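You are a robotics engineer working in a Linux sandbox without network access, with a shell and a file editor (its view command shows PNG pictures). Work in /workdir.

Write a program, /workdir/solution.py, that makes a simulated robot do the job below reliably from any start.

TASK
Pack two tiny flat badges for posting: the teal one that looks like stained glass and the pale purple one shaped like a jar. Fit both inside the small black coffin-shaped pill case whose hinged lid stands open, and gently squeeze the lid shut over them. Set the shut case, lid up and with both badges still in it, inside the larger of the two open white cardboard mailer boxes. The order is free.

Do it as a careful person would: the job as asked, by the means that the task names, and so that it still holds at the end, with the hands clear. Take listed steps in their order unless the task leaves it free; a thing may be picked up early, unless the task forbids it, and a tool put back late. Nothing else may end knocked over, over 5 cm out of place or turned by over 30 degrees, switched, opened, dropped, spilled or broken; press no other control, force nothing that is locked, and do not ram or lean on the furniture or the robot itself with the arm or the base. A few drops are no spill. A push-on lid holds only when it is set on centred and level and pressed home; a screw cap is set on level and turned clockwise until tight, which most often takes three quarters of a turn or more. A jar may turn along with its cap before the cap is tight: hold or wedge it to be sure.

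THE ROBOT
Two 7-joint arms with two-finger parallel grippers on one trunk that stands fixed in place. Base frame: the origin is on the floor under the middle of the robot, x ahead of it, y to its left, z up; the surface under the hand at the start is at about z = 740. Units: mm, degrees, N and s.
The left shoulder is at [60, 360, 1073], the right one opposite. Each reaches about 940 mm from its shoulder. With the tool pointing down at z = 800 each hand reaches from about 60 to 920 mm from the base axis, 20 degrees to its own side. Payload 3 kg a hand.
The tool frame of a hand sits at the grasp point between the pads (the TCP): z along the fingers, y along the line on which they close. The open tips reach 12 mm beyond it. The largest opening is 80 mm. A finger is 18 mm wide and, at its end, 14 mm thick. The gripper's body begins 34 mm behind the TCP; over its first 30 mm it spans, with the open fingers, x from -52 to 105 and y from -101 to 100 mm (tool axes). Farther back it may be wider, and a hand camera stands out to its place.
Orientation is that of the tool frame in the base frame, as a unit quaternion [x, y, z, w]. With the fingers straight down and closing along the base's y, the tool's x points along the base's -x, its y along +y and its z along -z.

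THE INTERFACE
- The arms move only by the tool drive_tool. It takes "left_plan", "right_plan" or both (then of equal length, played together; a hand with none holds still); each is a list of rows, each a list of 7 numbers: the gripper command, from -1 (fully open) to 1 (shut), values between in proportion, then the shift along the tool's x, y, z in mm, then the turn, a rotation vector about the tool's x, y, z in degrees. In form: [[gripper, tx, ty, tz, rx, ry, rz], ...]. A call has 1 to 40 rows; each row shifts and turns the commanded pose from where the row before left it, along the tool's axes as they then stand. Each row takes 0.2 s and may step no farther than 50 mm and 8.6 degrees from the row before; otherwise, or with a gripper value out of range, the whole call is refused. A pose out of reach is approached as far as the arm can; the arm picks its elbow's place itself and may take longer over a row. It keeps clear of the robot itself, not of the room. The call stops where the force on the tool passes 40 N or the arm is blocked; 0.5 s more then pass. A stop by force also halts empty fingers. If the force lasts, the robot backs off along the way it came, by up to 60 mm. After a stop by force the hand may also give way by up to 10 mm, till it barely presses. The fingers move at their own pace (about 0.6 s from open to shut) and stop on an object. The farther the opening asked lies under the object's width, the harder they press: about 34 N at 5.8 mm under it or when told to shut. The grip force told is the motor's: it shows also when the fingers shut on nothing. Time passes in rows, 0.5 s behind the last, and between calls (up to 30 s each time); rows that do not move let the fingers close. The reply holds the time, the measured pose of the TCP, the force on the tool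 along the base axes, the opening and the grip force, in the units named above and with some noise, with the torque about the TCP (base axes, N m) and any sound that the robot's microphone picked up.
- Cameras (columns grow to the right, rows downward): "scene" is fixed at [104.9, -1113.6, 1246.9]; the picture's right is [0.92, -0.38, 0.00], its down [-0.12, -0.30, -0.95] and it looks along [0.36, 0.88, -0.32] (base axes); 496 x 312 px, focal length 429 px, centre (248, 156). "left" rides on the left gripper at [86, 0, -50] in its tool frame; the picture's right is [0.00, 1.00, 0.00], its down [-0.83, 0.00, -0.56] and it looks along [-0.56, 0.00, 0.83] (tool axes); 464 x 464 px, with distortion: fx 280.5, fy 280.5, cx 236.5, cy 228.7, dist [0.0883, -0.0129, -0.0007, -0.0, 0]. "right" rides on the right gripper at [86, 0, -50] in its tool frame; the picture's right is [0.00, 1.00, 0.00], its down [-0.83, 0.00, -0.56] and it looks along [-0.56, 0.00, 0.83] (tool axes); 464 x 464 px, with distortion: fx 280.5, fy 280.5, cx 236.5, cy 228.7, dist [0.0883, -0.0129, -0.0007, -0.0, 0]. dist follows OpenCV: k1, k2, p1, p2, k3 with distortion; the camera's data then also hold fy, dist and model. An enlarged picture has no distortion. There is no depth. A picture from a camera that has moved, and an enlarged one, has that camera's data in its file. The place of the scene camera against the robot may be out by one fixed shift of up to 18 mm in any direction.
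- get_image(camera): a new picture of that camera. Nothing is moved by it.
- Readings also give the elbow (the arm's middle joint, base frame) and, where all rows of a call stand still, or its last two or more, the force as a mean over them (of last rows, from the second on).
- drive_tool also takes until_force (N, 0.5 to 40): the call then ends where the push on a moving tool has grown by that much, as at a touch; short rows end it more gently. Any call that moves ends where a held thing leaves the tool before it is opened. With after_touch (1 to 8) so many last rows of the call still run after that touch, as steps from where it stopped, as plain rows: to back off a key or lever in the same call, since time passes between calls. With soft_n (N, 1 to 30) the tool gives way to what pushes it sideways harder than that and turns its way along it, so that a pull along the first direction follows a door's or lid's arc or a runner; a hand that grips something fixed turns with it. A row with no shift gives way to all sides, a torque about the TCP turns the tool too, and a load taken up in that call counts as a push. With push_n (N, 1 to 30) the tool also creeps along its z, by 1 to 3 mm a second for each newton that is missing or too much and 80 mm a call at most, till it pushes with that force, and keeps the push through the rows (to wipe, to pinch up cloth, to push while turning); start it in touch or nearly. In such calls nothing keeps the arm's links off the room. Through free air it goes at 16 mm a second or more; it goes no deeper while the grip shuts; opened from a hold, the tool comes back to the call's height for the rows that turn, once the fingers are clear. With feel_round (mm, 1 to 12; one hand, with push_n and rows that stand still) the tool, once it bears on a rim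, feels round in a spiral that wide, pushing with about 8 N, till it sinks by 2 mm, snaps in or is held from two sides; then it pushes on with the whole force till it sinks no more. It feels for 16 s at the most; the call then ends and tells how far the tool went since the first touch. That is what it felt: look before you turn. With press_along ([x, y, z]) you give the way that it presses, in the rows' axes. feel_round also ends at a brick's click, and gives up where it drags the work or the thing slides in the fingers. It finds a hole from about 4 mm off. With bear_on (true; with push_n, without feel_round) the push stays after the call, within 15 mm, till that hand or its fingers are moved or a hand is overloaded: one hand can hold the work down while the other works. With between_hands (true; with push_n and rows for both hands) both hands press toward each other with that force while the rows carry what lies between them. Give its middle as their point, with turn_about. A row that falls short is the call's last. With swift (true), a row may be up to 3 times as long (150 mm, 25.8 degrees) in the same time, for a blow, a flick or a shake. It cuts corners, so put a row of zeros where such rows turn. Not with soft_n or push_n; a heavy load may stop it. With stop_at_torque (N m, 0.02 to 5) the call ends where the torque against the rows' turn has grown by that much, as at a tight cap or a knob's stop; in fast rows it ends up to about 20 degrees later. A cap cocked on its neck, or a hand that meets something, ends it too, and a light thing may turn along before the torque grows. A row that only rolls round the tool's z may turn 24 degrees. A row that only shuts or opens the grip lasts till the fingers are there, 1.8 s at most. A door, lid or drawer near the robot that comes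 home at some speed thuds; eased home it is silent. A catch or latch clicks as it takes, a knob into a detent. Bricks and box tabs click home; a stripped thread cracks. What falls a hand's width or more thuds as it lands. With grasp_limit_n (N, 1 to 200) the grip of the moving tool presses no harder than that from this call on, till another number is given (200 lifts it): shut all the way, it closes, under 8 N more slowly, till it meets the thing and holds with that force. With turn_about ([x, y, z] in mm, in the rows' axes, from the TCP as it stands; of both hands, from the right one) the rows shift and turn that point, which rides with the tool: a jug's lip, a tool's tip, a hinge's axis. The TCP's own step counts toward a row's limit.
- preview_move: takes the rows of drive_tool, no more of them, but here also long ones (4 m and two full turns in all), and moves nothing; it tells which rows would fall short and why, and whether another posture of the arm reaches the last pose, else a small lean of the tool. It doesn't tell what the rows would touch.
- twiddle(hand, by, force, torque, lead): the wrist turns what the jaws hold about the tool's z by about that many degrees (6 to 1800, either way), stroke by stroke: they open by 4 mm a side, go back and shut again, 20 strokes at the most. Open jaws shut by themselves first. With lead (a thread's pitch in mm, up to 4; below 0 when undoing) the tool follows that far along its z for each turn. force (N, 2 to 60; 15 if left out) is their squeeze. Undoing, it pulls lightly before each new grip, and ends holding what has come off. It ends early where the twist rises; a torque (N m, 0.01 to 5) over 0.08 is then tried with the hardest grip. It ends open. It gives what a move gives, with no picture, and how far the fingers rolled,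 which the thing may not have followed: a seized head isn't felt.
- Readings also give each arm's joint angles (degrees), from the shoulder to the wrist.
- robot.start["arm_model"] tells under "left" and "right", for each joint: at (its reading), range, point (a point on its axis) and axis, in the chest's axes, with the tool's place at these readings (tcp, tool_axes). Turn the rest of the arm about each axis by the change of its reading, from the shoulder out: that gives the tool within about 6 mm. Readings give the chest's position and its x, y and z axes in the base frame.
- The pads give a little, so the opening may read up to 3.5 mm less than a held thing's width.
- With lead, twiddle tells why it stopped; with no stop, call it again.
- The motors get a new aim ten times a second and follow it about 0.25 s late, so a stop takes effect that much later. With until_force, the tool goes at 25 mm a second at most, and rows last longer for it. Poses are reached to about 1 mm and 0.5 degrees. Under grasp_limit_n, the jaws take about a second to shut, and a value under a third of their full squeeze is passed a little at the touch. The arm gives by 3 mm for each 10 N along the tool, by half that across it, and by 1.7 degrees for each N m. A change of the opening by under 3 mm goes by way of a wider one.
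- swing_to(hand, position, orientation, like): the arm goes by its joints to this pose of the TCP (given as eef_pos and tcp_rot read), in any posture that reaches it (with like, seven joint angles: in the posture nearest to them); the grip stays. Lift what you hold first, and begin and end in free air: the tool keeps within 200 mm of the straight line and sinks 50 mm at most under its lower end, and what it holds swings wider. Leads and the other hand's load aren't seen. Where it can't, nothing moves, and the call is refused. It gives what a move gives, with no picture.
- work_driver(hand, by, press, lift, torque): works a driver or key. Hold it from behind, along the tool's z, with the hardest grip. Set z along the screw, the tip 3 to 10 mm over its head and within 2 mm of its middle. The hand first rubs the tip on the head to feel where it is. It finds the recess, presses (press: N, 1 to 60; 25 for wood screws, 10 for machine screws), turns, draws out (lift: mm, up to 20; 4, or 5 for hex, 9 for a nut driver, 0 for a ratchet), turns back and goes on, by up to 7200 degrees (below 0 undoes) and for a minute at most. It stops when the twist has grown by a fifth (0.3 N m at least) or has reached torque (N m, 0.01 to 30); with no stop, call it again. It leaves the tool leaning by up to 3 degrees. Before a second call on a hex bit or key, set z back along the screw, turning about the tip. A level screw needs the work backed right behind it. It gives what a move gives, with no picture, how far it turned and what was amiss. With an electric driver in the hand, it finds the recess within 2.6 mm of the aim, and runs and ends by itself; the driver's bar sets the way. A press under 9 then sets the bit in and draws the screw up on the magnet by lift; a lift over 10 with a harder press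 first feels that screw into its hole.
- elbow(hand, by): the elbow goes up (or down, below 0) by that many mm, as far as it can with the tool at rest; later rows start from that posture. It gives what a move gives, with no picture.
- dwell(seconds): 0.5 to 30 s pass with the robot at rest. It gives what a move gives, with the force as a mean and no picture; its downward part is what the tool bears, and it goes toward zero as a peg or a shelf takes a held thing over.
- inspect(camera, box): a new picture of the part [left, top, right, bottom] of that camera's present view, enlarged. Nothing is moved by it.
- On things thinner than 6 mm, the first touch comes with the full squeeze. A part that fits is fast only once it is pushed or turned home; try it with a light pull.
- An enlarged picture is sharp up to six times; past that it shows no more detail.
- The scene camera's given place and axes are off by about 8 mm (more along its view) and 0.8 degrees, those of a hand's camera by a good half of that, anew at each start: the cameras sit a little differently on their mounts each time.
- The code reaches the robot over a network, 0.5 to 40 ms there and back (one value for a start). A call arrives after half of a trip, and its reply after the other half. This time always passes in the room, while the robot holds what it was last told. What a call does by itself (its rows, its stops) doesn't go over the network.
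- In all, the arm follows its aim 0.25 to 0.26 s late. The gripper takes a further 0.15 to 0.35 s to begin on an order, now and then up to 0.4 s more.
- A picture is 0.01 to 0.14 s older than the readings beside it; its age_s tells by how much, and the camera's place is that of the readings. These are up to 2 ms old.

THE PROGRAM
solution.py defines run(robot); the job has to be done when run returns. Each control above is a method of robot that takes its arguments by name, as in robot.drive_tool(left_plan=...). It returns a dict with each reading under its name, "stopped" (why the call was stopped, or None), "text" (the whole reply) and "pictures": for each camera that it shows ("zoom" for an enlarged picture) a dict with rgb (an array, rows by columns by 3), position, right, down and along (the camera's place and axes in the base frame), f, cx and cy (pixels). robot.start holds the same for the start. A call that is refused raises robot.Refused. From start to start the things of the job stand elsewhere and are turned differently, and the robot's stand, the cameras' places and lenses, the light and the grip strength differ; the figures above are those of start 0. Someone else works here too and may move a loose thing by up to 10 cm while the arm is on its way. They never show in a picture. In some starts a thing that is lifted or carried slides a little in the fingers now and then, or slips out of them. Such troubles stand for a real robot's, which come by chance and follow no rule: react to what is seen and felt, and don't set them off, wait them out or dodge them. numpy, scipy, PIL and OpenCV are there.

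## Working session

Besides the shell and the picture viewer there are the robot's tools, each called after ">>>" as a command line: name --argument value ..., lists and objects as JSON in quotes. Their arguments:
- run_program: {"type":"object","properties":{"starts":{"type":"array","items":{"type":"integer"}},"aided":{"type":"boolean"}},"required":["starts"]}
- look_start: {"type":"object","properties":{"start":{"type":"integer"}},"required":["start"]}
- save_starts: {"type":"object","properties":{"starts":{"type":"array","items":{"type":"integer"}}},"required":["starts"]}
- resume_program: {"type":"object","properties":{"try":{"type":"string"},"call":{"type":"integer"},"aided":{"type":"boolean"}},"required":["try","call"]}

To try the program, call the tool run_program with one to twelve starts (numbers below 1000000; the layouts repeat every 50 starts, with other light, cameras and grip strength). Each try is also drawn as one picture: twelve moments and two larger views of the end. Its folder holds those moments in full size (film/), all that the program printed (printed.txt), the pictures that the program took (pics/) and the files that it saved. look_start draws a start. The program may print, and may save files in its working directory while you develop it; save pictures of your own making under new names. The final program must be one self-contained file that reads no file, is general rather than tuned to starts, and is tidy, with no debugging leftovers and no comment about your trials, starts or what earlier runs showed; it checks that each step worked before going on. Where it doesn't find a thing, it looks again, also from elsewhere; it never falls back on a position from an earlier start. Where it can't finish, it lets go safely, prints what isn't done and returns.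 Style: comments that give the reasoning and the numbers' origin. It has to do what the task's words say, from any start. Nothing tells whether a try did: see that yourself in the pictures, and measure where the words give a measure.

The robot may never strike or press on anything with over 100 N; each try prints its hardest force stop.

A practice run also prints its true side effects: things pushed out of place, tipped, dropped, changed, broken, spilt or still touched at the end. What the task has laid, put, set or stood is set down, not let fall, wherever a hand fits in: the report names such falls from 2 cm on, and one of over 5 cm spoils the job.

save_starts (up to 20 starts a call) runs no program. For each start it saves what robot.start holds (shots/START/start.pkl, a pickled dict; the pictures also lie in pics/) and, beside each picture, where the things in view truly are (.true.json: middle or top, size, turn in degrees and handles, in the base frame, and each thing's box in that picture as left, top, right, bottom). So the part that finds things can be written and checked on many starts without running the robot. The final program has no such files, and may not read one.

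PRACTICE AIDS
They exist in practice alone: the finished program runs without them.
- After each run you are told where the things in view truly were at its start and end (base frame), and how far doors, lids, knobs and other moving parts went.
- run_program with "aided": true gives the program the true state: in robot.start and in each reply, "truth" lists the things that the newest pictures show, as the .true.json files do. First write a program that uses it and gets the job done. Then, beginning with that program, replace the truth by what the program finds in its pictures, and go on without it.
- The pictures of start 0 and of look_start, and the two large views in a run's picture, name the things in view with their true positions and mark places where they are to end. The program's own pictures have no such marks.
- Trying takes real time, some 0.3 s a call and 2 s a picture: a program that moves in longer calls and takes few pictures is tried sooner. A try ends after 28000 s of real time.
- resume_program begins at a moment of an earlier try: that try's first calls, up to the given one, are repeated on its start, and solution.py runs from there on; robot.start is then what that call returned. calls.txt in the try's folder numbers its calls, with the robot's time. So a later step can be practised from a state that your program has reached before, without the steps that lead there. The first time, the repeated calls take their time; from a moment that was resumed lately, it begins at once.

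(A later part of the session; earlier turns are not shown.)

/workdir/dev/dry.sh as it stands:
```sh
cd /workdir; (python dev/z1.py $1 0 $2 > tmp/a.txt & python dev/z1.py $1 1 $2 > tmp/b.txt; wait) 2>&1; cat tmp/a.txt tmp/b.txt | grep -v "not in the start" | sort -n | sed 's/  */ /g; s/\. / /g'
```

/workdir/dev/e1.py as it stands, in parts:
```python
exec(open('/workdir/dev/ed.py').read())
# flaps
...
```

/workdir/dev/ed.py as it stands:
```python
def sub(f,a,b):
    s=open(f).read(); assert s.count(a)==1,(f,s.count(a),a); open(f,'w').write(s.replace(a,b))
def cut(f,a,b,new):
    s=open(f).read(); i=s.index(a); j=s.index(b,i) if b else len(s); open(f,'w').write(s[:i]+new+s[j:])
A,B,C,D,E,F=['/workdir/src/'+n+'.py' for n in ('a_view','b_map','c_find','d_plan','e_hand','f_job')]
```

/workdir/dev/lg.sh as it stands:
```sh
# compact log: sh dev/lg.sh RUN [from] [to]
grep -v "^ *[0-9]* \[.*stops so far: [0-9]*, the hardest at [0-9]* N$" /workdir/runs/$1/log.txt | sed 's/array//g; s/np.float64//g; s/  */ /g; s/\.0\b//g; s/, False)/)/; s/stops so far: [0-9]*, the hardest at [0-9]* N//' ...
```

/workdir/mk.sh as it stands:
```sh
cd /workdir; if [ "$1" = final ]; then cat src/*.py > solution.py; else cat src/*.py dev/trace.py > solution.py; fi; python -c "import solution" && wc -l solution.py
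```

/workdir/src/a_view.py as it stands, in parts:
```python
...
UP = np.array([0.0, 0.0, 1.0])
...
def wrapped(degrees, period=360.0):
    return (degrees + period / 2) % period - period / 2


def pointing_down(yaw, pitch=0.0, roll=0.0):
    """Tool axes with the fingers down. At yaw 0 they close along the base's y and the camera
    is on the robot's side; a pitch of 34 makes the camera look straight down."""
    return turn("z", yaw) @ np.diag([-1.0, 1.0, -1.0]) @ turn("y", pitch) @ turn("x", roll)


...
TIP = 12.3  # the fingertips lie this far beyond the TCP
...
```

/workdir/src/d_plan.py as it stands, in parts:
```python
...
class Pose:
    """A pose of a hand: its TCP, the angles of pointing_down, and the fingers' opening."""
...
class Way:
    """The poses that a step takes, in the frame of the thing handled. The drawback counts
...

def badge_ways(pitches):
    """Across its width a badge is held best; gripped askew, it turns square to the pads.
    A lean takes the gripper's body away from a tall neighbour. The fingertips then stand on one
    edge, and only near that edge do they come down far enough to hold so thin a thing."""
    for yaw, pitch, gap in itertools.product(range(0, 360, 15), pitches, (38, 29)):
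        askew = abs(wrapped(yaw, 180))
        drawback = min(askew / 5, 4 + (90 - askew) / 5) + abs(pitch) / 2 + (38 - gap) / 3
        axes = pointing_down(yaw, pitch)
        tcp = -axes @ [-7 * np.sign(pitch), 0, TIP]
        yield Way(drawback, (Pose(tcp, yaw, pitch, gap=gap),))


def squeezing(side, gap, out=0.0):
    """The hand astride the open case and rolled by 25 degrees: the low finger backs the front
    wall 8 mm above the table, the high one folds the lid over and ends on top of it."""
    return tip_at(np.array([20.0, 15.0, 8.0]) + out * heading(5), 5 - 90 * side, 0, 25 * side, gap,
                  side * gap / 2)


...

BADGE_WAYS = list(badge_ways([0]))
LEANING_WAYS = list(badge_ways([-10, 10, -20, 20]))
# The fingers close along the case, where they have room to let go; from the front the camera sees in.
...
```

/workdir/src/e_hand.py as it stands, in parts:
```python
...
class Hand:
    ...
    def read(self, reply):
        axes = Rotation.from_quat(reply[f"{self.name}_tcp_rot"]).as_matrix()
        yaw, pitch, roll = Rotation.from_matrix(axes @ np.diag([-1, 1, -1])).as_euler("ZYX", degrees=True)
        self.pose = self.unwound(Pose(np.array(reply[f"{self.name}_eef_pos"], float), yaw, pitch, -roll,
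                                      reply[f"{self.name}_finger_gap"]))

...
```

```bash
cd /workdir && for r in runs/01[234]*; do sh dev/lg.sh $(basename $r) | grep -A5 "pick_badge" | grep "way\|grip\|shut to" | tr '\n' ' ' | sed 's/ way/\n way/g' | grep -v "[tm] [0-9]* 0 0" | sed "s|^|$(basename $r)|"; done | cut -c1-120;  sh dev/lg.sh 014_start5 | grep -A22 "pick_badge jar" | head -30
```

```text
012_start2
013_start0
013_start13
013_start2
014_start13
014_start16
014_start16 way right 0 6 0 38 10  grip [524. 134.9 753.1] 15.7 
014_start21
014_start33
014_start33 way left 270 -20 0 38 38  !! the fingers shut to 0 mm, which is not the teal badge 
014_start33 way left 270 -20 0 38 50  !! the fingers shut to 0 mm, which is not the teal badge 
014_start33 way left 315 -20 0 38 42  !! the fingers shut to 0 mm, which is not the teal badge 
014_start33 way left 285 -20 0 38 38  !! the fingers shut to 0 mm, which is not the teal badge 
014_start33 way left 270 -20 0 38 46  !! the fingers shut to 0 mm, which is not the teal badge 
014_start38
014_start38 way right 210 -6 0 38 11  grip [569.4 87.4 753.1] 18.4 
014_start5
014_start5 way right 135 -13 0 38 4 
014_start5 way right 90 6 0 38 6  !! the fingers shut to 0 mm, which is not the jar badge 
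014_start5 way right 90 6 0 38 6  !! the fingers shut to 0 mm, which is not the jar badge 
014_start5 way right 270 6 0 38 7  !! the fingers shut to 0 mm, which is not the jar badge 
014_start5 way right 270 6 0 38 8  !! the fingers shut to 0 mm, which is not the jar badge 
014_start5 way right 105 6 0 38 6  !! the fingers shut to 0 mm, which is not the jar badge 
014_start5 way right 105 6 0 38 7  !! the fingers shut to 0 mm, which is not the jar badge 
014_start5 way right 105 6 0 38 7  !! the fingers shut to 0.1 mm, which is not the jar badge 
014_start5 way right 285 -6 0 38 6  !! the fingers shut to 0 mm, which is not the jar badge 
014_start5 way right 105 6 0 38 7  !! the fingers shut to 0 mm, which is not the jar badge 
014_start5 way right 285 -6 0 38 5  !! the fingers shut to 0.1 mm, which is not the jar badge 
014_start5 way right 285 -6 0 38 6  !! the fingers shut to 0 mm, which is not the jar badge 
#85 pick_badge jar badge
 way right 135 -13 0 38 4
 90 sight jar badge [400. -31.2 740. 51.1] ([398, -30, 741], -137, 0)
 !! the jar badge is not where it was
#90 pick_badge jar badge
 way right 270 0 0 38 4
 93 sight jar badge [398.1 -30.9 740. 51.1] ([398, -30, 741], -137, 0)
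 97 [396.5, -29.9, 752.4] 38.3 stopped in row 13 (rig..touch
 grip [396.6 -29.7 752.4] 19.4
#101 lay_badge right
 way right 180 0 0 26 24
 104 sight pill case [513.8 100.2 740. 329.5 115. ] 0.53 ([515, 99, 748], -26, 0, 115)
 slid 1.5
 107 [515.9, 104.2, 765.3] 6.3 stopped in row 6 (right hand): the held thing left the tool; the commanded pose is now the measured one
 !! the jar badge slipped out of the fingers
#107 look_round jar badge
 118 sight jar badge None ([521, 105, 747], -56, 0)
#118 survey
 fallen [ 541.6 77.5 740. -136.9]
 [513.2 99. 740. 327.4 115. ] {'jar badge': ([ 541.6, 77.5, 740. , -136.9])} [ 700.2 -161.4 761.9 47.6]
#166 pick_badge jar badge
 way right 90 6 0 38 6
 170 [544.7, 78.3, 753] 38.1 stopped in row 9 (righ..touch
 !! the fingers shut to 0 mm, which is not the jar badge
#172 look_round jar badge
 183 sight jar badge None ([521, 105, 747], -56, 0)
#183 survey
 fallen [ 541.7 77.4 740. -137. ]
 [513. 99.1 740. 327.3 115. ] {'jar badge': ([ 541.7, 77.4, 740. , -137. ])} [ 700.2 -161.5 762.2 47.5]
#231 pick_badge jar badge
```

```bash
cd /workdir && cat > /tmp/p.py <<'E'
exec(open('/workdir/dev/ed.py').read())
cut(D,'def badge_ways(','def squeezing','''def badge_ways(pitches):
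    """Across its width a badge is held best; gripped askew, it turns square to the pads.
    A lean lifts the camera or the motor over a tall neighbour. The fingertips then stand on one
    edge, and the badge has to be where they are at most 1 mm off the ground."""
    for yaw, pitch, gap in itertools.product(range(0, 360, 15), pitches, (38, 29)):
        askew, slope = abs(wrapped(yaw, 180)), np.sin(np.radians(pitch))
        drawback = min(askew / 5, 6 + (90 - askew) / 5) + abs(pitch) / 2 + (38 - gap) / 3
        off_middle = 8.8 * np.sign(slope) - 1 / slope if abs(8.8 * slope) > 1 else 0.0
        tcp = min(abs(8.8 * slope), 1) * UP - pointing_down(yaw, pitch) @ [-off_middle, 0, TIP]
        yield Way(drawback, (Pose(tcp, yaw, pitch, gap=gap),))


''')
sub(D,'badge_ways([0])','badge_ways((0, -6, 6))')
sub(D,'LEANING_WAYS = list(badge_ways([-10, 10, -20, 20]))','LEANING_WAYS = list(badge_ways((-13, 13, -20, 20)))  # too slanted to lay the badge in the case')
E
python /tmp/p.py; sh mk.sh;  sh dev/dry.sh plain | grep "FAIL\|PUT\|hook.*hook\|cage.*cage\|[LR][0-4]\b\|[0-9][0-9]s"
```

```text
1681 solution.py
5 ok [517 89 -48.] 0s cage16 pickL56 layL19 pickR2 layR19 sqL14 liftR30
29 ok [ 612 113 -110.] 0s hook25 hook25 cage0 pickR10 layR10 pickR16 layR10 sqR29 liftR14
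```

>>> run_program --starts '[58,83,59,55,53,72,86,85]' --aided true

```text
start 58: the program ran to its end; ended at 316 s after 221 calls; force stops 0; side effects: pill case is still touched; picture: runs/015_start58/film.png
truly, at the start (base frame, mm): stained glass badge middle [489.0, -360.0, 741.0], turned 33.0 degrees; hinged pill case middle [653.0, 181.0, 748.0], turned 39.0 degrees; skull jar badge middle [429.0, 33.0, 741.0], turned 93.0 degrees; pill case lid middle [629.0, 161.0, 772.0], turned to 115.0 degrees (shut 0.0, open 115.0); large white mailer box top [800.0, -111.0, 762.0], turned -132.0 degrees; right dust flap of the large white mailer box middle [737.0, -177.0, 844.0], turned to 125.0 degrees (shut 0.0, open 200.0); heart box lid middle [470.0, 131.0, 786.0], turned -90.0 degrees; lid of the large white mailer box middle [722.0, -40.0, 817.0], turned to 192.4 degrees (shut 0.0, open 205.0); tuck of the large white mailer box middle [678.0, 0.0, 806.0], turned to 86.0 degrees (shut 0.0, open 90.0); feather page marker middle [501.0, 287.0, 743.0], turned -90.0 degrees; feather page marker middle [502.0, 284.0, 742.0], turned -90.0 degrees; web heart keychain middle [442.0, 227.0, 742.0], turned -90.0 degrees; feather page marker middle [504.0, 279.0, 741.0], turned -90.0 degrees; spider pen middle [506.0, 302.0, 747.0], turned -95.0 degrees; key ring middle [498.0, 240.0, 742.0], turned to -0.1 degrees (shut -80.0, open 80.0); bookmark middle [535.0, 273.0, 745.0], turned -90.0 degrees
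truly, at the end (base frame, mm): stained glass badge middle [489.0, -360.0, 741.0], turned 33.0 degrees; hinged pill case middle [419.0, 480.0, 1066.0], turned -174.0 degrees; skull jar badge middle [429.0, 33.0, 741.0], turned 93.0 degrees; pill case lid middle [450.0, 484.0, 1090.0], turned to 115.0 degrees (shut 0.0, open 115.0); coffin box lid middle [509.0, 448.0, 782.0], turned -90.0 degrees; coffin box middle [509.0, 448.0, 759.0], turned -90.0 degrees; cat keychain middle [501.0, -498.0, 742.0], turned -90.0 degrees; ghost earrings on card middle [485.0, 393.0, 747.0], turned -90.0 degrees; printed zip pouch middle [505.0, 606.0, 756.0], its own corners [[448.0, 691.0, 753.0], [420.0, 530.0, 754.0], [598.0, 501.0, 759.0], [607.0, 733.0, 757.0]], 97% lying open; key ring middle [554.0, -506.0, 742.0], turned to 0.0 degrees (shut -80.0, open 80.0); sticky note pack middle [510.0, 346.0, 744.0], turned -90.0 degrees; rag doll charm middle [592.0, 403.0, 747.0], turned -90.0 degrees; spider pen middle [506.0, 302.0, 747.0], turned -95.0 degrees; postage stamp badge middle [600.0, -400.0, 741.0], turned -90.0 degrees; feather page marker middle [501.0, 287.0, 743.0], turned -90.0 degrees; zombie charm middle [587.0, 364.0, 741.0], turned -90.0 degrees
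truly, parts that move: pill case lid turns from 0 (shut) to 115 (open) degrees: 115 at the start, 115 to 115 on the way, 115 at the end; right dust flap of the large white mailer box turns from 0 (shut) to 200 (open) degrees: 125 at the start, 125 to 125 on the way, 125 at the end; lid of the large white mailer box turns from 0 (shut) to 205 (open) degrees: 192.4 at the start, 192.4 to 192.4 on the way, 192.4 at the end; tuck of the large white mailer box turns from 0 (shut) to 90 (open) degrees: 86 at the start, 86 to 86 on the way, 86 at the end; key ring turns from -80 (shut) to 80 (open) degrees: -0.1 at the start, -0.1 to 0 on the way, 0 at the end; left dust flap of the large white mailer box turns from 0 (shut) to 200 (open) degrees: 96 at the start, 96 to 96 on the way, 96 at the end; pen button slides from 0 (shut) to 5 (open) mm: -0 at the start, -0 to -0 on the way, -0 at the end; tuck of the small white mailer box turns from 0 (shut) to 90 (open) degrees: 80 at the start, 80 to 80 on the way, 80 at the end
Setback: the left hand met something at [639. 161. 762.].
Setback: the pill case is not where it was.
Not done: the pill case was not found; the teal badge is not in the case; the jar badge is not in the case; the lid is not shut; the case is not in the mailer.

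start 83: the program ran to its end; ended at 308 s after 216 calls; force stops 0; side effects: pill case is still touched; picture: runs/015_start83/film.png
truly, at the start (base frame, mm): stained glass badge middle [536.0, -321.0, 741.0], turned 19.0 degrees; hinged pill case middle [656.0, 173.0, 748.0], turned -40.0 degrees; skull jar badge middle [436.0, -105.0, 741.0], turned 138.0 degrees; pill case lid middle [631.0, 192.0, 772.0], turned to 115.0 degrees (shut 0.0, open 115.0); large white mailer box top [800.0, -111.0, 762.0], turned -132.0 degrees; right dust flap of the large white mailer box middle [737.0, -177.0, 844.0], turned to 125.0 degrees (shut 0.0, open 200.0); heart box lid middle [470.0, 131.0, 786.0], turned -90.0 degrees; bookmark middle [535.0, 273.0, 745.0], turned -90.0 degrees; spider pen middle [506.0, 302.0, 747.0], turned -95.0 degrees; key ring middle [498.0, 240.0, 742.0], turned to -0.1 degrees (shut -80.0, open 80.0); pen button middle [579.0, 297.0, 746.0], slid to -0.0 (shut 0.0, open 5.0); feather page marker middle [501.0, 287.0, 743.0], turned -90.0 degrees; feather page marker middle [502.0, 284.0, 742.0], turned -90.0 degrees; feather page marker middle [504.0, 279.0, 741.0], turned -90.0 degrees; skull charm middle [571.0, 334.0, 743.0], turned -90.0 degrees; sticky note pack middle [510.0, 346.0, 744.0], turned -90.0 degrees
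truly, at the end (base frame, mm): stained glass badge middle [536.0, -321.0, 741.0], turned 19.0 degrees; hinged pill case middle [421.0, 479.0, 1066.0], turned 6.0 degrees; skull jar badge middle [436.0, -105.0, 741.0], turned 138.0 degrees; pill case lid middle [390.0, 475.0, 1090.0], turned to 115.0 degrees (shut 0.0, open 115.0); coffin box lid middle [509.0, 448.0, 782.0], turned -90.0 degrees; coffin box middle [509.0, 448.0, 759.0], turned -90.0 degrees; cat keychain middle [501.0, -498.0, 742.0], turned -90.0 degrees; ghost earrings on card middle [485.0, 393.0, 747.0], turned -90.0 degrees; printed zip pouch middle [505.0, 606.0, 756.0], its own corners [[448.0, 691.0, 753.0], [420.0, 530.0, 754.0], [598.0, 501.0, 759.0], [607.0, 733.0, 757.0]], 97% lying open; key ring middle [554.0, -506.0, 742.0], turned to 0.0 degrees (shut -80.0, open 80.0); sticky note pack middle [510.0, 346.0, 744.0], turned -90.0 degrees; rag doll charm middle [592.0, 403.0, 747.0], turned -90.0 degrees; spider pen middle [506.0, 302.0, 747.0], turned -95.0 degrees; postage stamp badge middle [600.0, -400.0, 741.0], turned -90.0 degrees; feather page marker middle [501.0, 287.0, 743.0], turned -90.0 degrees; zombie charm middle [587.0, 364.0, 741.0], turned -90.0 degrees
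truly, parts that move: pill case lid turns from 0 (shut) to 115 (open) degrees: 115 at the start, 115 to 115 on the way, 115 at the end; right dust flap of the large white mailer box turns from 0 (shut) to 200 (open) degrees: 125 at the start, 125 to 125 on the way, 125 at the end; key ring turns from -80 (shut) to 80 (open) degrees: -0.1 at the start, -0.1 to 0 on the way, 0 at the end; pen button slides from 0 (shut) to 5 (open) mm: -0 at the start, -0 to -0 on the way, -0 at the end; tuck of the large white mailer box turns from 0 (shut) to 90 (open) degrees: 86 at the start, 86 to 86 on the way, 86 at the end; lid of the large white mailer box turns from 0 (shut) to 205 (open) degrees: 192.4 at the start, 192.4 to 192.4 on the way, 192.4 at the end; key ring turns from -80 (shut) to 80 (open) degrees: 0 at the start, 0 to 0 on the way, 0 at the end; key ring turns from -80 (shut) to 80 (open) degrees: -0.1 at the start, -0.1 to -0.1 on the way, -0.1 at the end
Setback: the left hand met something at [644. 166. 763.].
Setback: the pill case is not where it was.
Not done: the pill case was not found; the teal badge is not in the case; the jar badge is not in the case; the lid is not shut; the case is not in the mailer.

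start 59: the program ran to its end; ended at 409 s after 288 calls; force stops 0; side effects: pill case is still touched; picture: runs/015_start59/film.png
truly, at the start (base frame, mm): stained glass badge middle [403.0, -189.0, 741.0], turned 176.0 degrees; hinged pill case middle [570.0, 124.0, 748.0], turned -90.0 degrees; skull jar badge middle [516.0, 102.0, 741.0], turned 90.0 degrees; pill case lid middle [570.0, 155.0, 772.0], turned to 115.0 degrees (shut 0.0, open 115.0); large white mailer box top [750.0, -111.0, 762.0], turned -132.0 degrees; heart box lid middle [420.0, 131.0, 786.0], turned -90.0 degrees; bookmark middle [485.0, 273.0, 745.0], turned -90.0 degrees; spider pen middle [456.0, 302.0, 747.0], turned -95.0 degrees; right dust flap of the large white mailer box middle [687.0, -177.0, 844.0], turned to 125.0 degrees (shut 0.0, open 200.0); pen button middle [529.0, 297.0, 746.0], slid to -0.0 (shut 0.0, open 5.0); key ring middle [448.0, 240.0, 742.0], turned to -0.1 degrees (shut -80.0, open 80.0); feather page marker middle [451.0, 287.0, 743.0], turned -90.0 degrees; feather page marker middle [452.0, 284.0, 742.0], turned -90.0 degrees; feather page marker middle [454.0, 279.0, 741.0], turned -90.0 degrees; skull charm middle [521.0, 334.0, 743.0], turned -90.0 degrees; sticky note pack middle [460.0, 346.0, 744.0], turned -90.0 degrees
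truly, at the end (base frame, mm): stained glass badge middle [403.0, -189.0, 741.0], turned 176.0 degrees; hinged pill case middle [421.0, 481.0, 1067.0], turned 7.0 degrees; skull jar badge middle [516.0, 102.0, 741.0], turned 90.0 degrees; pill case lid middle [390.0, 476.0, 1091.0], turned to 115.0 degrees (shut 0.0, open 115.0); coffin box lid middle [459.0, 448.0, 782.0], turned -90.0 degrees; coffin box middle [459.0, 448.0, 759.0], turned -90.0 degrees; cat keychain middle [451.0, -498.0, 742.0], turned -90.0 degrees; ghost earrings on card middle [435.0, 393.0, 747.0], turned -90.0 degrees; key ring middle [504.0, -506.0, 742.0], turned to 0.0 degrees (shut -80.0, open 80.0); rag doll charm middle [542.0, 403.0, 747.0], turned -90.0 degrees; sticky note pack middle [460.0, 346.0, 744.0], turned -90.0 degrees; postage stamp badge middle [550.0, -400.0, 741.0], turned -90.0 degrees; skeleton leg middle [588.0, 411.0, 754.0], turned to -15.0 degrees (shut -45.0, open 45.0); potion bottle ornament middle [597.0, 478.0, 748.0], turned -90.0 degrees; zombie charm middle [537.0, 364.0, 741.0], turned -90.0 degrees; skull charm middle [521.0, 334.0, 743.0], turned -90.0 degrees
truly, parts that move: pill case lid turns from 0 (shut) to 115 (open) degrees: 115 at the start, 115 to 115 on the way, 115 at the end; right dust flap of the large white mailer box turns from 0 (shut) to 200 (open) degrees: 125 at the start, 125 to 125 on the way, 125 at the end; pen button slides from 0 (shut) to 5 (open) mm: -0 at the start, -0 to -0 on the way, -0 at the end; key ring turns from -80 (shut) to 80 (open) degrees: -0.1 at the start, -0.1 to 0 on the way, 0 at the end; skeleton leg turns from -45 (shut) to 45 (open) degrees: -15 at the start, -15 to 9.3 on the way, -15 at the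 end; tuck of the large white mailer box turns from 0 (shut) to 90 (open) degrees: 86 at the start, 86 to 86 on the way, 86 at the end; lid of the large white mailer box turns from 0 (shut) to 205 (open) degrees: 192.4 at the start, 192.4 to 192.4 on the way, 192.4 at the end; power key of the postal scale slides from 0 (shut) to 2 (open) mm: -0 at the start, -0 to -0 on the way, -0 at the end
Setback: the pill case is not where it was.
Setback: the left hand met something at [589. 144. 761.].
Setback: the pill case is not where it was.
Not done: the pill case was not found; the teal badge is not in the case; the jar badge is not in the case; the lid is not shut; the case is not in the mailer.

start 55: the program ran to its end; ended at 302 s after 219 calls; force stops 0; side effects: pill case is still touched; picture: runs/015_start55/film.png
truly, at the start (base frame, mm): stained glass badge middle [324.0, -185.0, 741.0], turned -104.0 degrees; hinged pill case middle [517.0, 89.0, 748.0], turned -41.0 degrees; skull jar badge middle [398.0, -30.0, 741.0], turned -137.0 degrees; pill case lid middle [493.0, 109.0, 772.0], turned to 115.0 degrees (shut 0.0, open 115.0); large white mailer box top [700.0, -161.0, 762.0], turned -132.0 degrees; right dust flap of the large white mailer box middle [637.0, -227.0, 844.0], turned to 125.0 degrees (shut 0.0, open 200.0); lid of the large white mailer box middle [622.0, -90.0, 817.0], turned to 192.4 degrees (shut 0.0, open 205.0); plush bat middle [677.0, 236.0, 793.0]; tuck of the large white mailer box middle [578.0, -50.0, 806.0], turned to 86.0 degrees (shut 0.0, open 90.0); jointed skeleton toy middle [601.0, 375.0, 774.0], turned -90.0 degrees; skeleton arm middle [600.0, 325.0, 753.0], turned to 0.8 degrees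 (shut -45.0, open 45.0); sealed tube of pins middle [586.0, 267.0, 756.0], turned -65.0 degrees; skeleton leg middle [542.0, 336.0, 753.0], turned to 9.3 degrees (shut -45.0, open 45.0); skeleton leg middle [538.0, 361.0, 754.0], turned to -15.0 degrees (shut -45.0, open 45.0); skeleton arm middle [597.0, 401.0, 756.0], turned to 0.0 degrees (shut -45.0, open 45.0); wrapped planner middle [617.0, 327.0, 746.0], turned -90.0 degrees
truly, at the end (base frame, mm): stained glass badge middle [324.0, -185.0, 741.0], turned -104.0 degrees; hinged pill case middle [419.0, -480.0, 1065.0], turned -173.0 degrees; skull jar badge middle [398.0, -30.0, 741.0], turned -137.0 degrees; pill case lid middle [450.0, -476.0, 1090.0], turned to 115.0 degrees (shut 0.0, open 115.0); coffin box lid middle [409.0, 398.0, 782.0], turned -90.0 degrees; printed zip pouch middle [405.0, 556.0, 756.0], its own corners [[348.0, 641.0, 753.0], [320.0, 480.0, 754.0], [498.0, 451.0, 759.0], [507.0, 683.0, 757.0]], 97% lying open; coffin box middle [409.0, 398.0, 759.0], turned -90.0 degrees; cat keychain middle [401.0, -548.0, 742.0], turned -90.0 degrees; key ring middle [454.0, -556.0, 742.0], turned to 0.0 degrees (shut -80.0, open 80.0); postage stamp badge middle [500.0, -450.0, 741.0], turned -90.0 degrees; potion bottle ornament middle [547.0, 428.0, 748.0], turned -90.0 degrees; ghost earrings on card middle [385.0, 343.0, 747.0], turned -90.0 degrees; potion bottle ornament middle [553.0, 444.0, 744.0], turned -90.0 degrees; rag doll charm middle [492.0, 353.0, 747.0], turned -90.0 degrees; skeleton leg middle [538.0, 361.0, 754.0], turned to -15.0 degrees (shut -45.0, open 45.0); potion bottle ornament middle [585.0, 432.0, 746.0], turned -90.0 degrees
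truly, parts that move: pill case lid turns from 0 (shut) to 115 (open) degrees: 115 at the start, 115 to 115 on the way, 115 at the end; right dust flap of the large white mailer box turns from 0 (shut) to 200 (open) degrees: 125 at the start, 125 to 125 on the way, 125 at the end; lid of the large white mailer box turns from 0 (shut) to 205 (open) degrees: 192.4 at the start, 192.4 to 192.4 on the way, 192.4 at the end; tuck of the large white mailer box turns from 0 (shut) to 90 (open) degrees: 86 at the start, 86 to 86 on the way, 86 at the end; skeleton arm turns from -45 (shut) to 45 (open) degrees: 0.8 at the start, 0.8 to 0.8 on the way, 0.8 at the end; skeleton leg turns from -45 (shut) to 45 (open) degrees: 9.3 at the start, 9.3 to 9.3 on the way, 9.3 at the end; skeleton leg turns from -45 (shut) to 45 (open) degrees: -15 at the start, -15 to -15 on the way, -15 at the end; skeleton arm turns from -45 (shut) to 45 (open) degrees: 0 at the start, 0 to 0 on the way, 0 at the end
Setback: the right hand met something at [517. 107. 762.].
Setback: the pill case is not where it was.
Not done: the pill case was not found; the teal badge is not in the case; the jar badge is not in the case; the lid is not shut; the case is not in the mailer.

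start 53: the program ran to its end; ended at 374 s after 268 calls; force stops 0; side effects: pill case is still touched; picture: runs/015_start53/film.png
truly, at the start (base frame, mm): stained glass badge middle [530.0, -320.0, 741.0], turned -175.0 degrees; hinged pill case middle [628.0, 120.0, 748.0], turned -58.0 degrees; skull jar badge middle [432.0, -6.0, 741.0], turned -11.0 degrees; pill case lid middle [611.0, 146.0, 772.0], turned to 115.0 degrees (shut 0.0, open 115.0); large white mailer box top [750.0, -161.0, 762.0], turned -132.0 degrees; right dust flap of the large white mailer box middle [687.0, -227.0, 844.0], turned to 125.0 degrees (shut 0.0, open 200.0); lid of the large white mailer box middle [672.0, -90.0, 817.0], turned to 192.4 degrees (shut 0.0, open 205.0); tuck of the large white mailer box middle [628.0, -50.0, 806.0], turned to 86.0 degrees (shut 0.0, open 90.0); jointed skeleton toy middle [651.0, 375.0, 774.0], turned -90.0 degrees; skeleton leg middle [592.0, 336.0, 753.0], turned to 9.3 degrees (shut -45.0, open 45.0); skeleton leg middle [588.0, 361.0, 754.0], turned to -15.0 degrees (shut -45.0, open 45.0); coffin box lid middle [459.0, 398.0, 782.0], turned -90.0 degrees; skeleton arm middle [650.0, 325.0, 753.0], turned to 0.8 degrees (shut -45.0, open 45.0); sealed tube of pins middle [636.0, 267.0, 756.0], turned -65.0 degrees; large white mailer box middle [750.0, -161.0, 794.0], turned -132.0 degrees; plush bat middle [727.0, 236.0, 793.0]
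truly, at the end (base frame, mm): stained glass badge middle [530.0, -320.0, 741.0], turned -175.0 degrees; hinged pill case middle [419.0, -480.0, 1066.0], turned -173.0 degrees; pill case lid middle [450.0, -475.0, 1090.0], turned to 115.0 degrees (shut 0.0, open 115.0); coffin box lid middle [459.0, 398.0, 782.0], turned -90.0 degrees; printed zip pouch middle [455.0, 556.0, 756.0], its own corners [[398.0, 641.0, 753.0], [370.0, 480.0, 754.0], [548.0, 451.0, 759.0], [557.0, 683.0, 757.0]], 97% lying open; coffin box middle [459.0, 398.0, 759.0], turned -90.0 degrees; cat keychain middle [451.0, -548.0, 742.0], turned -90.0 degrees; key ring middle [504.0, -556.0, 742.0], turned to 0.0 degrees (shut -80.0, open 80.0); ghost earrings on card middle [435.0, 343.0, 747.0], turned -90.0 degrees; postage stamp badge middle [550.0, -450.0, 741.0], turned -90.0 degrees; rag doll charm middle [542.0, 353.0, 747.0], turned -90.0 degrees; potion bottle ornament middle [597.0, 428.0, 748.0], turned -90.0 degrees; potion bottle ornament middle [603.0, 444.0, 744.0], turned -90.0 degrees; sticky note pack middle [460.0, 296.0, 744.0], turned -90.0 degrees; skeleton leg middle [588.0, 361.0, 754.0], turned to -15.0 degrees (shut -45.0, open 45.0); skeleton sock middle [467.0, 669.0, 747.0], its own corners [[399.0, 697.0, 741.0], [344.0, 567.0, 738.0], [629.0, 652.0, 747.0], [641.0, 720.0, 742.0]], 100% lying open
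truly, parts that move: pill case lid turns from 0 (shut) to 115 (open) degrees: 115 at the start, 115 to 115 on the way, 115 at the end; right dust flap of the large white mailer box turns from 0 (shut) to 200 (open) degrees: 125 at the start, 125 to 125 on the way, 125 at the end; lid of the large white mailer box turns from 0 (shut) to 205 (open) degrees: 192.4 at the start, 192.4 to 192.4 on the way, 192.4 at the end; tuck of the large white mailer box turns from 0 (shut) to 90 (open) degrees: 86 at the start, 86 to 86 on the way, 86 at the end; skeleton leg turns from -45 (shut) to 45 (open) degrees: 9.3 at the start, 9.3 to 9.3 on the way, 9.3 at the end; skeleton leg turns from -45 (shut) to 45 (open) degrees: -15 at the start, -15 to -15 on the way, -15 at the end; skeleton arm turns from -45 (shut) to 45 (open) degrees: 0.8 at the start, 0.8 to 0.8 on the way, 0.8 at the end; skeleton arm turns from -45 (shut) to 45 (open) degrees: 0.8 at the start, 0.8 to 0.8 on the way, 0.8 at the end
Not done: the pill case was not found; the mailer was not found; the teal badge is not in the case; the jar badge is not in the case; the lid is not shut; the case is not in the mailer.

start 72: the program ran to its end; ended at 393 s after 281 calls; force stops 0; side effects: pill case is still touched; picture: runs/015_start72/film.png
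truly, at the start (base frame, mm): stained glass badge middle [437.0, -8.0, 741.0], turned -162.0 degrees; hinged pill case middle [567.0, 90.0, 748.0], turned -111.0 degrees; skull jar badge middle [436.0, -157.0, 741.0], turned 50.0 degrees; pill case lid middle [578.0, 120.0, 772.0], turned to 115.0 degrees (shut 0.0, open 115.0); large white mailer box top [750.0, -161.0, 762.0], turned -132.0 degrees; right dust flap of the large white mailer box middle [687.0, -227.0, 844.0], turned to 125.0 degrees (shut 0.0, open 200.0); lid of the large white mailer box middle [672.0, -90.0, 817.0], turned to 192.4 degrees (shut 0.0, open 205.0); tuck of the large white mailer box middle [628.0, -50.0, 806.0], turned to 86.0 degrees (shut 0.0, open 90.0); small coffin box lid middle [685.0, -389.0, 772.0], turned -90.0 degrees; coffin box lid middle [459.0, 398.0, 782.0], turned -90.0 degrees; spider pen middle [456.0, 252.0, 747.0], turned -95.0 degrees; bookmark middle [485.0, 223.0, 745.0], turned -90.0 degrees; postage stamp badge middle [550.0, -450.0, 741.0], turned -90.0 degrees; large white mailer box middle [750.0, -161.0, 794.0], turned -132.0 degrees; heart box lid middle [420.0, 81.0, 786.0], turned -90.0 degrees; sticky note pack middle [460.0, 296.0, 744.0], turned -90.0 degrees
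truly, at the end (base frame, mm): hinged pill case middle [419.0, -480.0, 1067.0], turned -173.0 degrees; skull jar badge middle [436.0, -157.0, 741.0], turned 50.0 degrees; pill case lid middle [450.0, -476.0, 1091.0], turned to 115.0 degrees (shut 0.0, open 115.0); coffin box lid middle [459.0, 398.0, 782.0], turned -90.0 degrees; printed zip pouch middle [455.0, 556.0, 756.0], its own corners [[398.0, 641.0, 753.0], [370.0, 480.0, 754.0], [548.0, 451.0, 759.0], [557.0, 683.0, 757.0]], 97% lying open; coffin box middle [459.0, 398.0, 759.0], turned -90.0 degrees; cat keychain middle [451.0, -548.0, 742.0], turned -90.0 degrees; key ring middle [504.0, -556.0, 742.0], turned to 0.0 degrees (shut -80.0, open 80.0); ghost earrings on card middle [435.0, 343.0, 747.0], turned -90.0 degrees; postage stamp badge middle [550.0, -450.0, 741.0], turned -90.0 degrees; rag doll charm middle [542.0, 353.0, 747.0], turned -90.0 degrees; potion bottle ornament middle [597.0, 428.0, 748.0], turned -90.0 degrees; potion bottle ornament middle [603.0, 444.0, 744.0], turned -90.0 degrees; sticky note pack middle [460.0, 296.0, 744.0], turned -90.0 degrees; skeleton leg middle [588.0, 361.0, 754.0], turned to -15.0 degrees (shut -45.0, open 45.0); skeleton sock middle [467.0, 669.0, 747.0], its own corners [[399.0, 697.0, 741.0], [344.0, 567.0, 738.0], [629.0, 652.0, 747.0], [641.0, 720.0, 742.0]], 100% lying open
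truly, parts that move: pill case lid turns from 0 (shut) to 115 (open) degrees: 115 at the start, 115 to 115 on the way, 115 at the end; right dust flap of the large white mailer box turns from 0 (shut) to 200 (open) degrees: 125 at the start, 125 to 125 on the way, 125 at the end; lid of the large white mailer box turns from 0 (shut) to 205 (open) degrees: 192.4 at the start, 192.4 to 192.4 on the way, 192.4 at the end; tuck of the large white mailer box turns from 0 (shut) to 90 (open) degrees: 86 at the start, 86 to 86 on the way, 86 at the end; key ring turns from -80 (shut) to 80 (open) degrees: 0 at the start, -0.1 to 0 on the way, 0 at the end; pen button slides from 0 (shut) to 5 (open) mm: -0 at the start, -0 to -0 on the way, -0 at the end; key ring turns from -80 (shut) to 80 (open) degrees: 0 at the start, 0 to 0 on the way, 0 at the end; key ring turns from -80 (shut) to 80 (open) degrees: -0.1 at the start, -0.1 to -0.1 on the way, -0.1 at the end
Not done: the pill case was not found; the mailer was not found; the teal badge is not in the case; the jar badge is not in the case; the lid is not shut; the case is not in the mailer.

start 86: the program ran to its end; ended at 663 s after 445 calls; force stops 0; side effects: none; picture: runs/015_start86/film.png
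truly, at the start (base frame, mm): stained glass badge middle [508.0, 116.0, 741.0], turned 169.0 degrees; hinged pill case middle [675.0, 152.0, 748.0], turned -12.0 degrees; skull jar badge middle [437.0, -83.0, 741.0], turned -179.0 degrees; pill case lid middle [644.0, 158.0, 772.0], turned to 115.0 degrees (shut 0.0, open 115.0); large white mailer box top [750.0, -110.0, 762.0], turned -132.0 degrees; right dust flap of the large white mailer box middle [687.0, -177.0, 844.0], turned to 125.0 degrees (shut 0.0, open 200.0); lid of the large white mailer box middle [672.0, -40.0, 817.0], turned to 192.4 degrees (shut 0.0, open 205.0); tuck of the large white mailer box middle [628.0, 1.0, 806.0], turned to 86.0 degrees (shut 0.0, open 90.0); pen button middle [529.0, 297.0, 746.0], slid to -0.0 (shut 0.0, open 5.0); bookmark middle [485.0, 273.0, 745.0], turned -90.0 degrees; coffin box lid middle [459.0, 448.0, 782.0], turned -90.0 degrees; spider pen middle [456.0, 302.0, 747.0], turned -95.0 degrees; skull charm middle [521.0, 335.0, 743.0], turned -90.0 degrees; small coffin box lid middle [685.0, -339.0, 772.0], turned -90.0 degrees; sticky note pack middle [460.0, 346.0, 744.0], turned -90.0 degrees; large white mailer box middle [750.0, -110.0, 794.0], turned -132.0 degrees
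truly, at the end (base frame, mm): pill case lid middle [750.0, -117.0, 781.0], turned to -0.0 degrees (shut 0.0, open 115.0); coffin box lid middle [459.0, 448.0, 782.0], turned -90.0 degrees; coffin box middle [459.0, 448.0, 759.0], turned -90.0 degrees; cat keychain middle [451.0, -498.0, 742.0], turned -90.0 degrees; ghost earrings on card middle [435.0, 393.0, 747.0], turned -90.0 degrees; key ring middle [505.0, -506.0, 742.0], turned to 0.0 degrees (shut -80.0, open 80.0); printed zip pouch middle [454.0, 606.0, 756.0], its own corners [[398.0, 691.0, 753.0], [370.0, 530.0, 754.0], [548.0, 501.0, 759.0], [557.0, 733.0, 757.0]], 97% lying open; sticky note pack middle [460.0, 346.0, 744.0], turned -90.0 degrees; rag doll charm middle [542.0, 403.0, 747.0], turned -90.0 degrees; postage stamp badge middle [550.0, -400.0, 741.0], turned -90.0 degrees; skeleton leg middle [588.0, 411.0, 754.0], turned to -15.0 degrees (shut -45.0, open 45.0); potion bottle ornament middle [597.0, 478.0, 748.0], turned -90.0 degrees; zombie charm middle [536.0, 364.0, 741.0], turned -90.0 degrees; spider pen middle [456.0, 302.0, 747.0], turned -95.0 degrees; skull charm middle [521.0, 335.0, 743.0], turned -90.0 degrees; skeleton leg middle [592.0, 386.0, 753.0], turned to 9.3 degrees (shut -45.0, open 45.0)
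truly, parts that move: pill case lid turns from 0 (shut) to 115 (open) degrees: 115 at the start, 0 to 115 on the way, -0 at the end; right dust flap of the large white mailer box turns from 0 (shut) to 200 (open) degrees: 125 at the start, 125 to 125 on the way, 125 at the end; lid of the large white mailer box turns from 0 (shut) to 205 (open) degrees: 192.4 at the start, 192.4 to 192.5 on the way, 192.5 at the end; tuck of the large white mailer box turns from 0 (shut) to 90 (open) degrees: 86 at the start, 86 to 86 on the way, 86 at the end; pen button slides from 0 (shut) to 5 (open) mm: -0 at the start, -0 to -0 on the way, -0 at the end; skeleton leg turns from -45 (shut) to 45 (open) degrees: -15 at the start, -15 to 9.3 on the way, -15 at the end; key ring turns from -80 (shut) to 80 (open) degrees: -0.1 at the start, -0.1 to 0 on the way, 0 at the end; power key of the postal scale slides from 0 (shut) to 2 (open) mm: -0 at the start, -0 to -0 on the way, -0 at the end
Setback: the teal badge is not where it was.
Setback: the teal badge is no longer under the hand.
Setback: the fingers shut to 0.0 mm, which is not the teal badge.
Setback: the teal badge has slid in the fingers.
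Setback: the teal badge does not show in the case.
Not done: the pill case was not found; the case is not in the mailer.

start 85: the program ran to its end; ended at 367 s after 268 calls; force stops 0; side effects: pill case is still touched; picture: runs/015_start85/film.png
truly, at the start (base frame, mm): stained glass badge middle [477.0, -280.0, 741.0], turned -123.0 degrees; hinged pill case middle [671.0, 107.0, 748.0], turned -32.0 degrees; skull jar badge middle [497.0, -25.0, 741.0], turned 90.0 degrees; pill case lid middle [644.0, 123.0, 772.0], turned to 115.0 degrees (shut 0.0, open 115.0); large white mailer box top [800.0, -160.0, 762.0], turned -132.0 degrees; heart box lid middle [470.0, 81.0, 786.0], turned -90.0 degrees; bookmark middle [535.0, 223.0, 745.0], turned -90.0 degrees; pen button middle [579.0, 247.0, 746.0], slid to -0.0 (shut 0.0, open 5.0); key ring middle [498.0, 190.0, 742.0], turned to -0.1 degrees (shut -80.0, open 80.0); spider pen middle [506.0, 252.0, 747.0], turned -95.0 degrees; feather page marker middle [504.0, 229.0, 741.0], turned -90.0 degrees; feather page marker middle [502.0, 234.0, 742.0], turned -90.0 degrees; feather page marker middle [501.0, 237.0, 743.0], turned -90.0 degrees; skull charm middle [571.0, 285.0, 743.0], turned -90.0 degrees; web heart keychain middle [442.0, 177.0, 742.0], turned -90.0 degrees; heart box middle [470.0, 81.0, 761.0], turned -90.0 degrees
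truly, at the end (base frame, mm): stained glass badge middle [477.0, -280.0, 741.0], turned -123.0 degrees; hinged pill case middle [420.0, -481.0, 1066.0], turned -173.0 degrees; skull jar badge middle [497.0, -25.0, 741.0], turned 90.0 degrees; pill case lid middle [451.0, -476.0, 1090.0], turned to 115.0 degrees (shut 0.0, open 115.0); coffin box lid middle [509.0, 398.0, 782.0], turned -90.0 degrees; printed zip pouch middle [504.0, 556.0, 756.0], its own corners [[448.0, 641.0, 753.0], [420.0, 480.0, 754.0], [598.0, 451.0, 759.0], [607.0, 683.0, 757.0]], 97% lying open; coffin box middle [509.0, 398.0, 759.0], turned -90.0 degrees; cat keychain middle [501.0, -548.0, 742.0], turned -90.0 degrees; ghost earrings on card middle [485.0, 343.0, 747.0], turned -90.0 degrees; key ring middle [555.0, -556.0, 742.0], turned to 0.0 degrees (shut -80.0, open 80.0); postage stamp badge middle [600.0, -450.0, 741.0], turned -90.0 degrees; sticky note pack middle [510.0, 296.0, 744.0], turned -90.0 degrees; rag doll charm middle [592.0, 353.0, 747.0], turned -90.0 degrees; skeleton sock middle [517.0, 669.0, 747.0], its own corners [[449.0, 698.0, 741.0], [394.0, 567.0, 738.0], [678.0, 652.0, 747.0], [691.0, 720.0, 742.0]], 100% lying open; potion bottle ornament middle [647.0, 428.0, 748.0], turned -90.0 degrees; potion bottle ornament middle [652.0, 444.0, 744.0], turned -90.0 degrees
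truly, parts that move: pill case lid turns from 0 (shut) to 115 (open) degrees: 115 at the start, 115 to 115 on the way, 115 at the end; pen button slides from 0 (shut) to 5 (open) mm: -0 at the start, -0 to -0 on the way, -0 at the end; key ring turns from -80 (shut) to 80 (open) degrees: -0.1 at the start, -0.1 to 0 on the way, 0 at the end; tuck of the large white mailer box turns from 0 (shut) to 90 (open) degrees: 86 at the start, 86 to 86 on the way, 86 at the end; key ring turns from -80 (shut) to 80 (open) degrees: 0 at the start, 0 to 0 on the way, 0 at the end; lid of the large white mailer box turns from 0 (shut) to 205 (open) degrees: 192.4 at the start, 192.4 to 192.4 on the way, 192.4 at the end; key ring turns from -80 (shut) to 80 (open) degrees: -0.1 at the start, -0.1 to -0.1 on the way, -0.1 at the end; right dust flap of the large white mailer box turns from 0 (shut) to 200 (open) degrees: 125 at the start, 125 to 125 on the way, 125 at the end
Not done: the pill case was not found; the teal badge is not in the case; the jar badge is not in the case; the lid is not shut; the case is not in the mailer.
```

```bash
cd /workdir && sed -n '/^5[0-9] /p;/^6[0-9] /p' runs/015_start58/moves.txt | cut -c1-200; sh dev/lg.sh 015_start58 3 14; echo;  sh dev/lg.sh 015_start53 3 9; sed -n '/^5[0-9] /p;/^6[0-2] /p' runs/015_start53/moves.txt | cut -c1-200; sh dev/lg.sh 015_start86 3 100
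```

```text
50 76.4 l 2 [653.2, 181.1, 839.9] 19.5 0.1 [0.1, -1.2, 0.6]
52 79.2 l 11 [653.0, 181.3, 790.7] 19.5 0.0 [-0.6, -1.2, 0.6]
54 81.2 l 7 [651.7, 181.4, 761.9] 19.5 0.1 [0.0, 1.7, 0.3]
55 83.2 l 4 [651.7, 181.4, 761.9] 52.3 0.1 [0.4, 0.3, -0.4]
56 84.5 l 4 [645.0, 170.0, 761.9] 52.3 0.1 [0.3, 0.4, -0.7]
57 85.8 l 4 [638.7, 160.9, 761.8] 52.4 0.1 [0.2, 0.8, 0.6] stopped in row 4 (left..touch
58 90.2 l 19 [418.9, 479.1, 1079.9] 58.4 0.1 [0.4, -0.2, -1.2]
59 91.2 l 2 [420.2, 479.4, 1080.7] 58.4 0.3 [0.2, -0.6, -0.9]
60 95.8 r 20 [644.2, 169.2, 837.5] 20.3 0.0 [-0.7, 0.0, -0.3]
61 96.7 r 2 [644.4, 169.6, 838.0] 20.3 0.1 [-0.1, 0.0, -0.6]
63 101.3 r 20 [422.2, -480.7, 1078.5] 80.1 0.1 [-0.1, -0.5, 0.1]
64 102.3 r 2 [420.4, -480.0, 1080.3] 80.1 0.1 [-0.2, -0.2, 0.5]
65 106.0 l 16 [643.6, 162.7, 964.9] 59.9 0.0 [-0.9, 0.1, -0.4]
66 106.9 l 2 [645.5, 165.4, 962.7] 59.9 0.1 [-0.1, -0.8, -1.8]
68 109.9 l 12 [609.7, 179.9, 962.6] 60.3 0.0 [-0.3, -0.2, -1.3]
69 110.8 l 2 [610.0, 179.9, 963.4] 60.3 0.0 [-0.3, -0.9, -0.3]
 drag ('left', 180, 0, 0, 20, (([644.7, 168.4, 740. , 44.2, 115. ]), ([636.7, 156.4, 740. , 56.2, 115. ])))
#48 slide_case left
 51 sight pill case [652.6 180.2 740. 31.8 115. ] 0.79 ([653, 181, 748], 39, 0, 115)
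 57 [638.7, 160.9, 761.8] 52.4 stopped in row 4 (left..touch
 !! the left hand met something at [639. 161. 762.]
 drag ('right', 0, 0, 0, 20, (([644.7, 160.4, 740. , 50.2, 115. ]), ([644.7, 152.4, 740. , 56.2, 115. ])))
#57 slide_case right
 62 sight pill case None ([419, 480, 1067], -173, 0, 115)
 !! the pill case is not where it was
#62 look_round pill case
 73 sight pill case None ([645, 168, 950], -121, 12, 115)
#73 survey

 drag ('right', 180, 0, 0, 20, (([623.4, 124.6, 740. , 301.4, 115. ]), ([619.4, 128.6, 740. , 307.4, 115. ])))
#48 slide_case right
 51 sight pill case [627.9 121.1 740. 295.9 115. ] 0.96 ([628, 120, 748], -58, 0, 115)
 61 sight pill case None ([633, 137, 824], -45, 0, 115)
#61 look_round pill case
 72 sight pill case None ([420, -479, 1066], -173, 0, 115)
#72 survey
50 75.5 r 2 [628.9, 119.7, 838.8] 20.1 0.1 [-0.1, 1.0, 0.8]
52 78.3 r 11 [627.0, 119.9, 794.3] 20.1 0.1 [-0.1, -0.3, 0.2]
54 80.4 r 8 [629.8, 120.8, 761.6] 20.1 0.0 [-0.7, 0.4, 0.0]
55 82.3 r 4 [629.8, 120.8, 761.6] 52.7 0.0 [0.2, 0.2, -0.2]
56 83.5 r 3 [624.6, 124.3, 761.6] 52.7 0.1 [0.8, 0.8, -0.6]
57 84.6 r 3 [619.9, 129.7, 761.5] 52.8 0.0 [0.1, 0.2, 0.5]
58 86.5 r 4 [619.9, 129.7, 761.4] 19.8 0.1 [0.9, 0.4, -0.1]
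59 88.0 r 5 [619.8, 128.6, 785.6] 19.8 0.0 [1.3, -0.7, 0.3]
60 89.3 r 4 [620.5, 128.8, 837.8] 19.8 0.1 [0.0, 0.3, -0.7]
62 93.8 r 19 [417.9, -483.7, 1078.1] 57.8 0.0 [0.2, -0.4, -1.1]
 drag None
 drag None
 drag ('right', 330, 0, 0, 80, (([650. , 159.5, 740. , 341.2, 115. ]), ([626. , 167.5, 740. , 341.2, 115. ])))
#48 slide_case right
 51 sight pill case [672.6 152.3 740. 341.1 115. ] 0.92 ([675, 152, 748], -12, 0, 115)
 61 sight pill case [635.2 169.4 740. 5. 115. ] 0.94 ([637, 170, 748], 12, 0, 115)
#61 pick_badge
 way right 0 6 0 38 10
 64 sight teal badge None ([508, 116, 741], 169, 0)
 !! the teal badge is not where it was
#64 look_round teal badge
 lies_in False ([508, 116, 741], 169, 0)
 lies_in False ([508, 116, 741], 169, 0)
 lies_in False ([508, 116, 741], 169, 0)
 75 sight teal badge [507.2 115.7 740. -11.8] ([508, 116, 741], 169, 0)
#75 pick_badge
 way right 180 -6 0 38 9
 80 sight teal badge [509.6 114.6 740. -11.8] ([508, 116, 741], 169, 0)
 !! the teal badge is no longer under the hand
#82 look_round teal badge
 lies_in False ([573, 98, 741], 169, 0)
 lies_in False ([573, 98, 741], 169, 0)
 lies_in False ([573, 98, 741], 169, 0)
 93 sight teal badge [572.5 98.3 740. -16. ] ([573, 98, 741], 169, 0)
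#93 pick_badge
 way left 315 6 0 29 6
 96 sight teal badge [572.6 98.9 740. -16. ] ([573, 98, 741], 169, 0)
 100 [571.7, 97.9, 753.4] 29.6 stopped in row 13 (lef..touch
 !! the fingers shut to 0 mm, which is not the teal badge
#102 look_round teal badge
 lies_in False ([557, 129, 741], 28, 0)
 lies_in False ([557, 129, 741], 28, 0)
 lies_in False ([557, 129, 741], 28, 0)
 111 sight teal badge [556.4 128.8 740. 23.1] ([557, 129, 741], 28, 0)
#111 pick_badge
 way right 180 0 0 38 21
 116 sight teal badge [558. 129.4 740. 23.1] ([557, 129, 741], 28, 0)
 120 [557.6, 129.1, 752.4] 37.4 stopped in row 12 (rig..touch
 grip [557.7 128.9 752.4] 18.3
#124 lay_badge right
 way right 180 0 0 26 12
 127 sight pill case [636.8 168.9 740. 5. 115. ] 0.7 ([637, 170, 748], 12, 0, 115)
 slid None
 !! the teal badge has slid in the fingers
#129 put_down right
 134 [544.1, 105.8, 752.6] 18.7 stopped in row 16 (rig..touch
 139 sight teal badge [544.6 105.5 740. 23.1] ([543, 105, 741], 29, 0)
#139 pick_badge
 way right 0 0 0 38 16
 142 sight teal badge [541.4 104.4 740. 23.1] ([543, 105, 741], 29, 0)
 146 [541.4, 103.4, 752.4] 38.5 stopped in row 14 (rig..touch
 grip [541.8 104.4 752.5] 18.1
#150 lay_badge right
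 way right 180 0 0 26 12
 153 sight pill case [636.6 168.8 740. 5.1 115. ] 0.69 ([637, 170, 748], 12, 0, 115)
 slid -0.5
 157 [636.2, 174.1, 755.4] 18.1 stopped in row 23 (rig..touch
 161 sight pill case [637.1 169.1 740. 4.9 115. ] 0.71 ([637, 170, 748], 12, 0, 115)
 lies_in False ([635, 174, 744], -169, 0)
 !! the teal badge does not show in the case
#161 look_round teal badge
 lies_in True ([635, 174, 744], -169, 0)
#172 pick_badge
 way right 0 0 0 38 28
 177 sight jar badge [434.9 -82.9 740. -11.9] ([437, -83, 741], -179, 0)
 181 [434.3, -82.1, 752.4] 37.8 stopped in row 15 (rig..touch
 grip [434.3 -82.1 752.4] 15.7
#185 lay_badge right
 way right 0 0 0 26 12
 188 sight pill case [634.9 168.9 740. 5. 115. ] 0.95 ([637, 170, 748], 12, 0, 115)
 slid 0
 192 [633, 173.6, 758.4] 15.7 stopped in row 20 (rig..touch
 196 sight pill case [634.8 169.1 740. 5.1 115. ] 0.96 ([637, 170, 748], 12, 0, 115)
 lies_in True ([636, 174, 747], -156, 0)
#196 squeeze_lid
 way left -85 0 25 80 13
 201 sight pill case [636.1 169.3 740. 5.1 115. ] 0.77 ([637, 170, 748], 12, 0, 115)
 211 [642.5, 183.3, 766.8] 38.2 heard: click
 215 sight pill case [634.5 167.2 740. 6.6 0. ] 0.69 ([636, 167, 748], 13, 0, 0.1)
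#215 lift_case
 way right 81 0 0 58 20
 220 sight pill case [635.3 170.8 740. 6.2 0. ] 0.67 ([636, 167, 748], 13, 0, 0.1)
 grip [632. 176.6 761.3] 40.1
#227 stow_case right
 231 box (([ 750.2, -110.9, 759.6, 47.7]), (0.987012987012987))
 slid 0.5
 233 box (([ 749.9, -110.9, 760.3, 47.7]), (0.9852941176470589))
 slid -0.5
 236 [754.7, -106.1, 797.6] 40.1 stopped in row 18 (rig..touch
 in box False ([750, -118, 770], -24, 0, -0)
#240 look_round pill case
 in box False ([750, -118, 770], -24, 0, -0)
 in box False ([750, -118, 770], -24, 0, -0)
 in box False ([750, -118, 770], -24, 0, -0)
 249 sight pill case None ([750, -118, 770], -24, 0, -0)
#249 survey
 None {} [ 750.6 -110.9 759.8 47.7]
#297 survey
```

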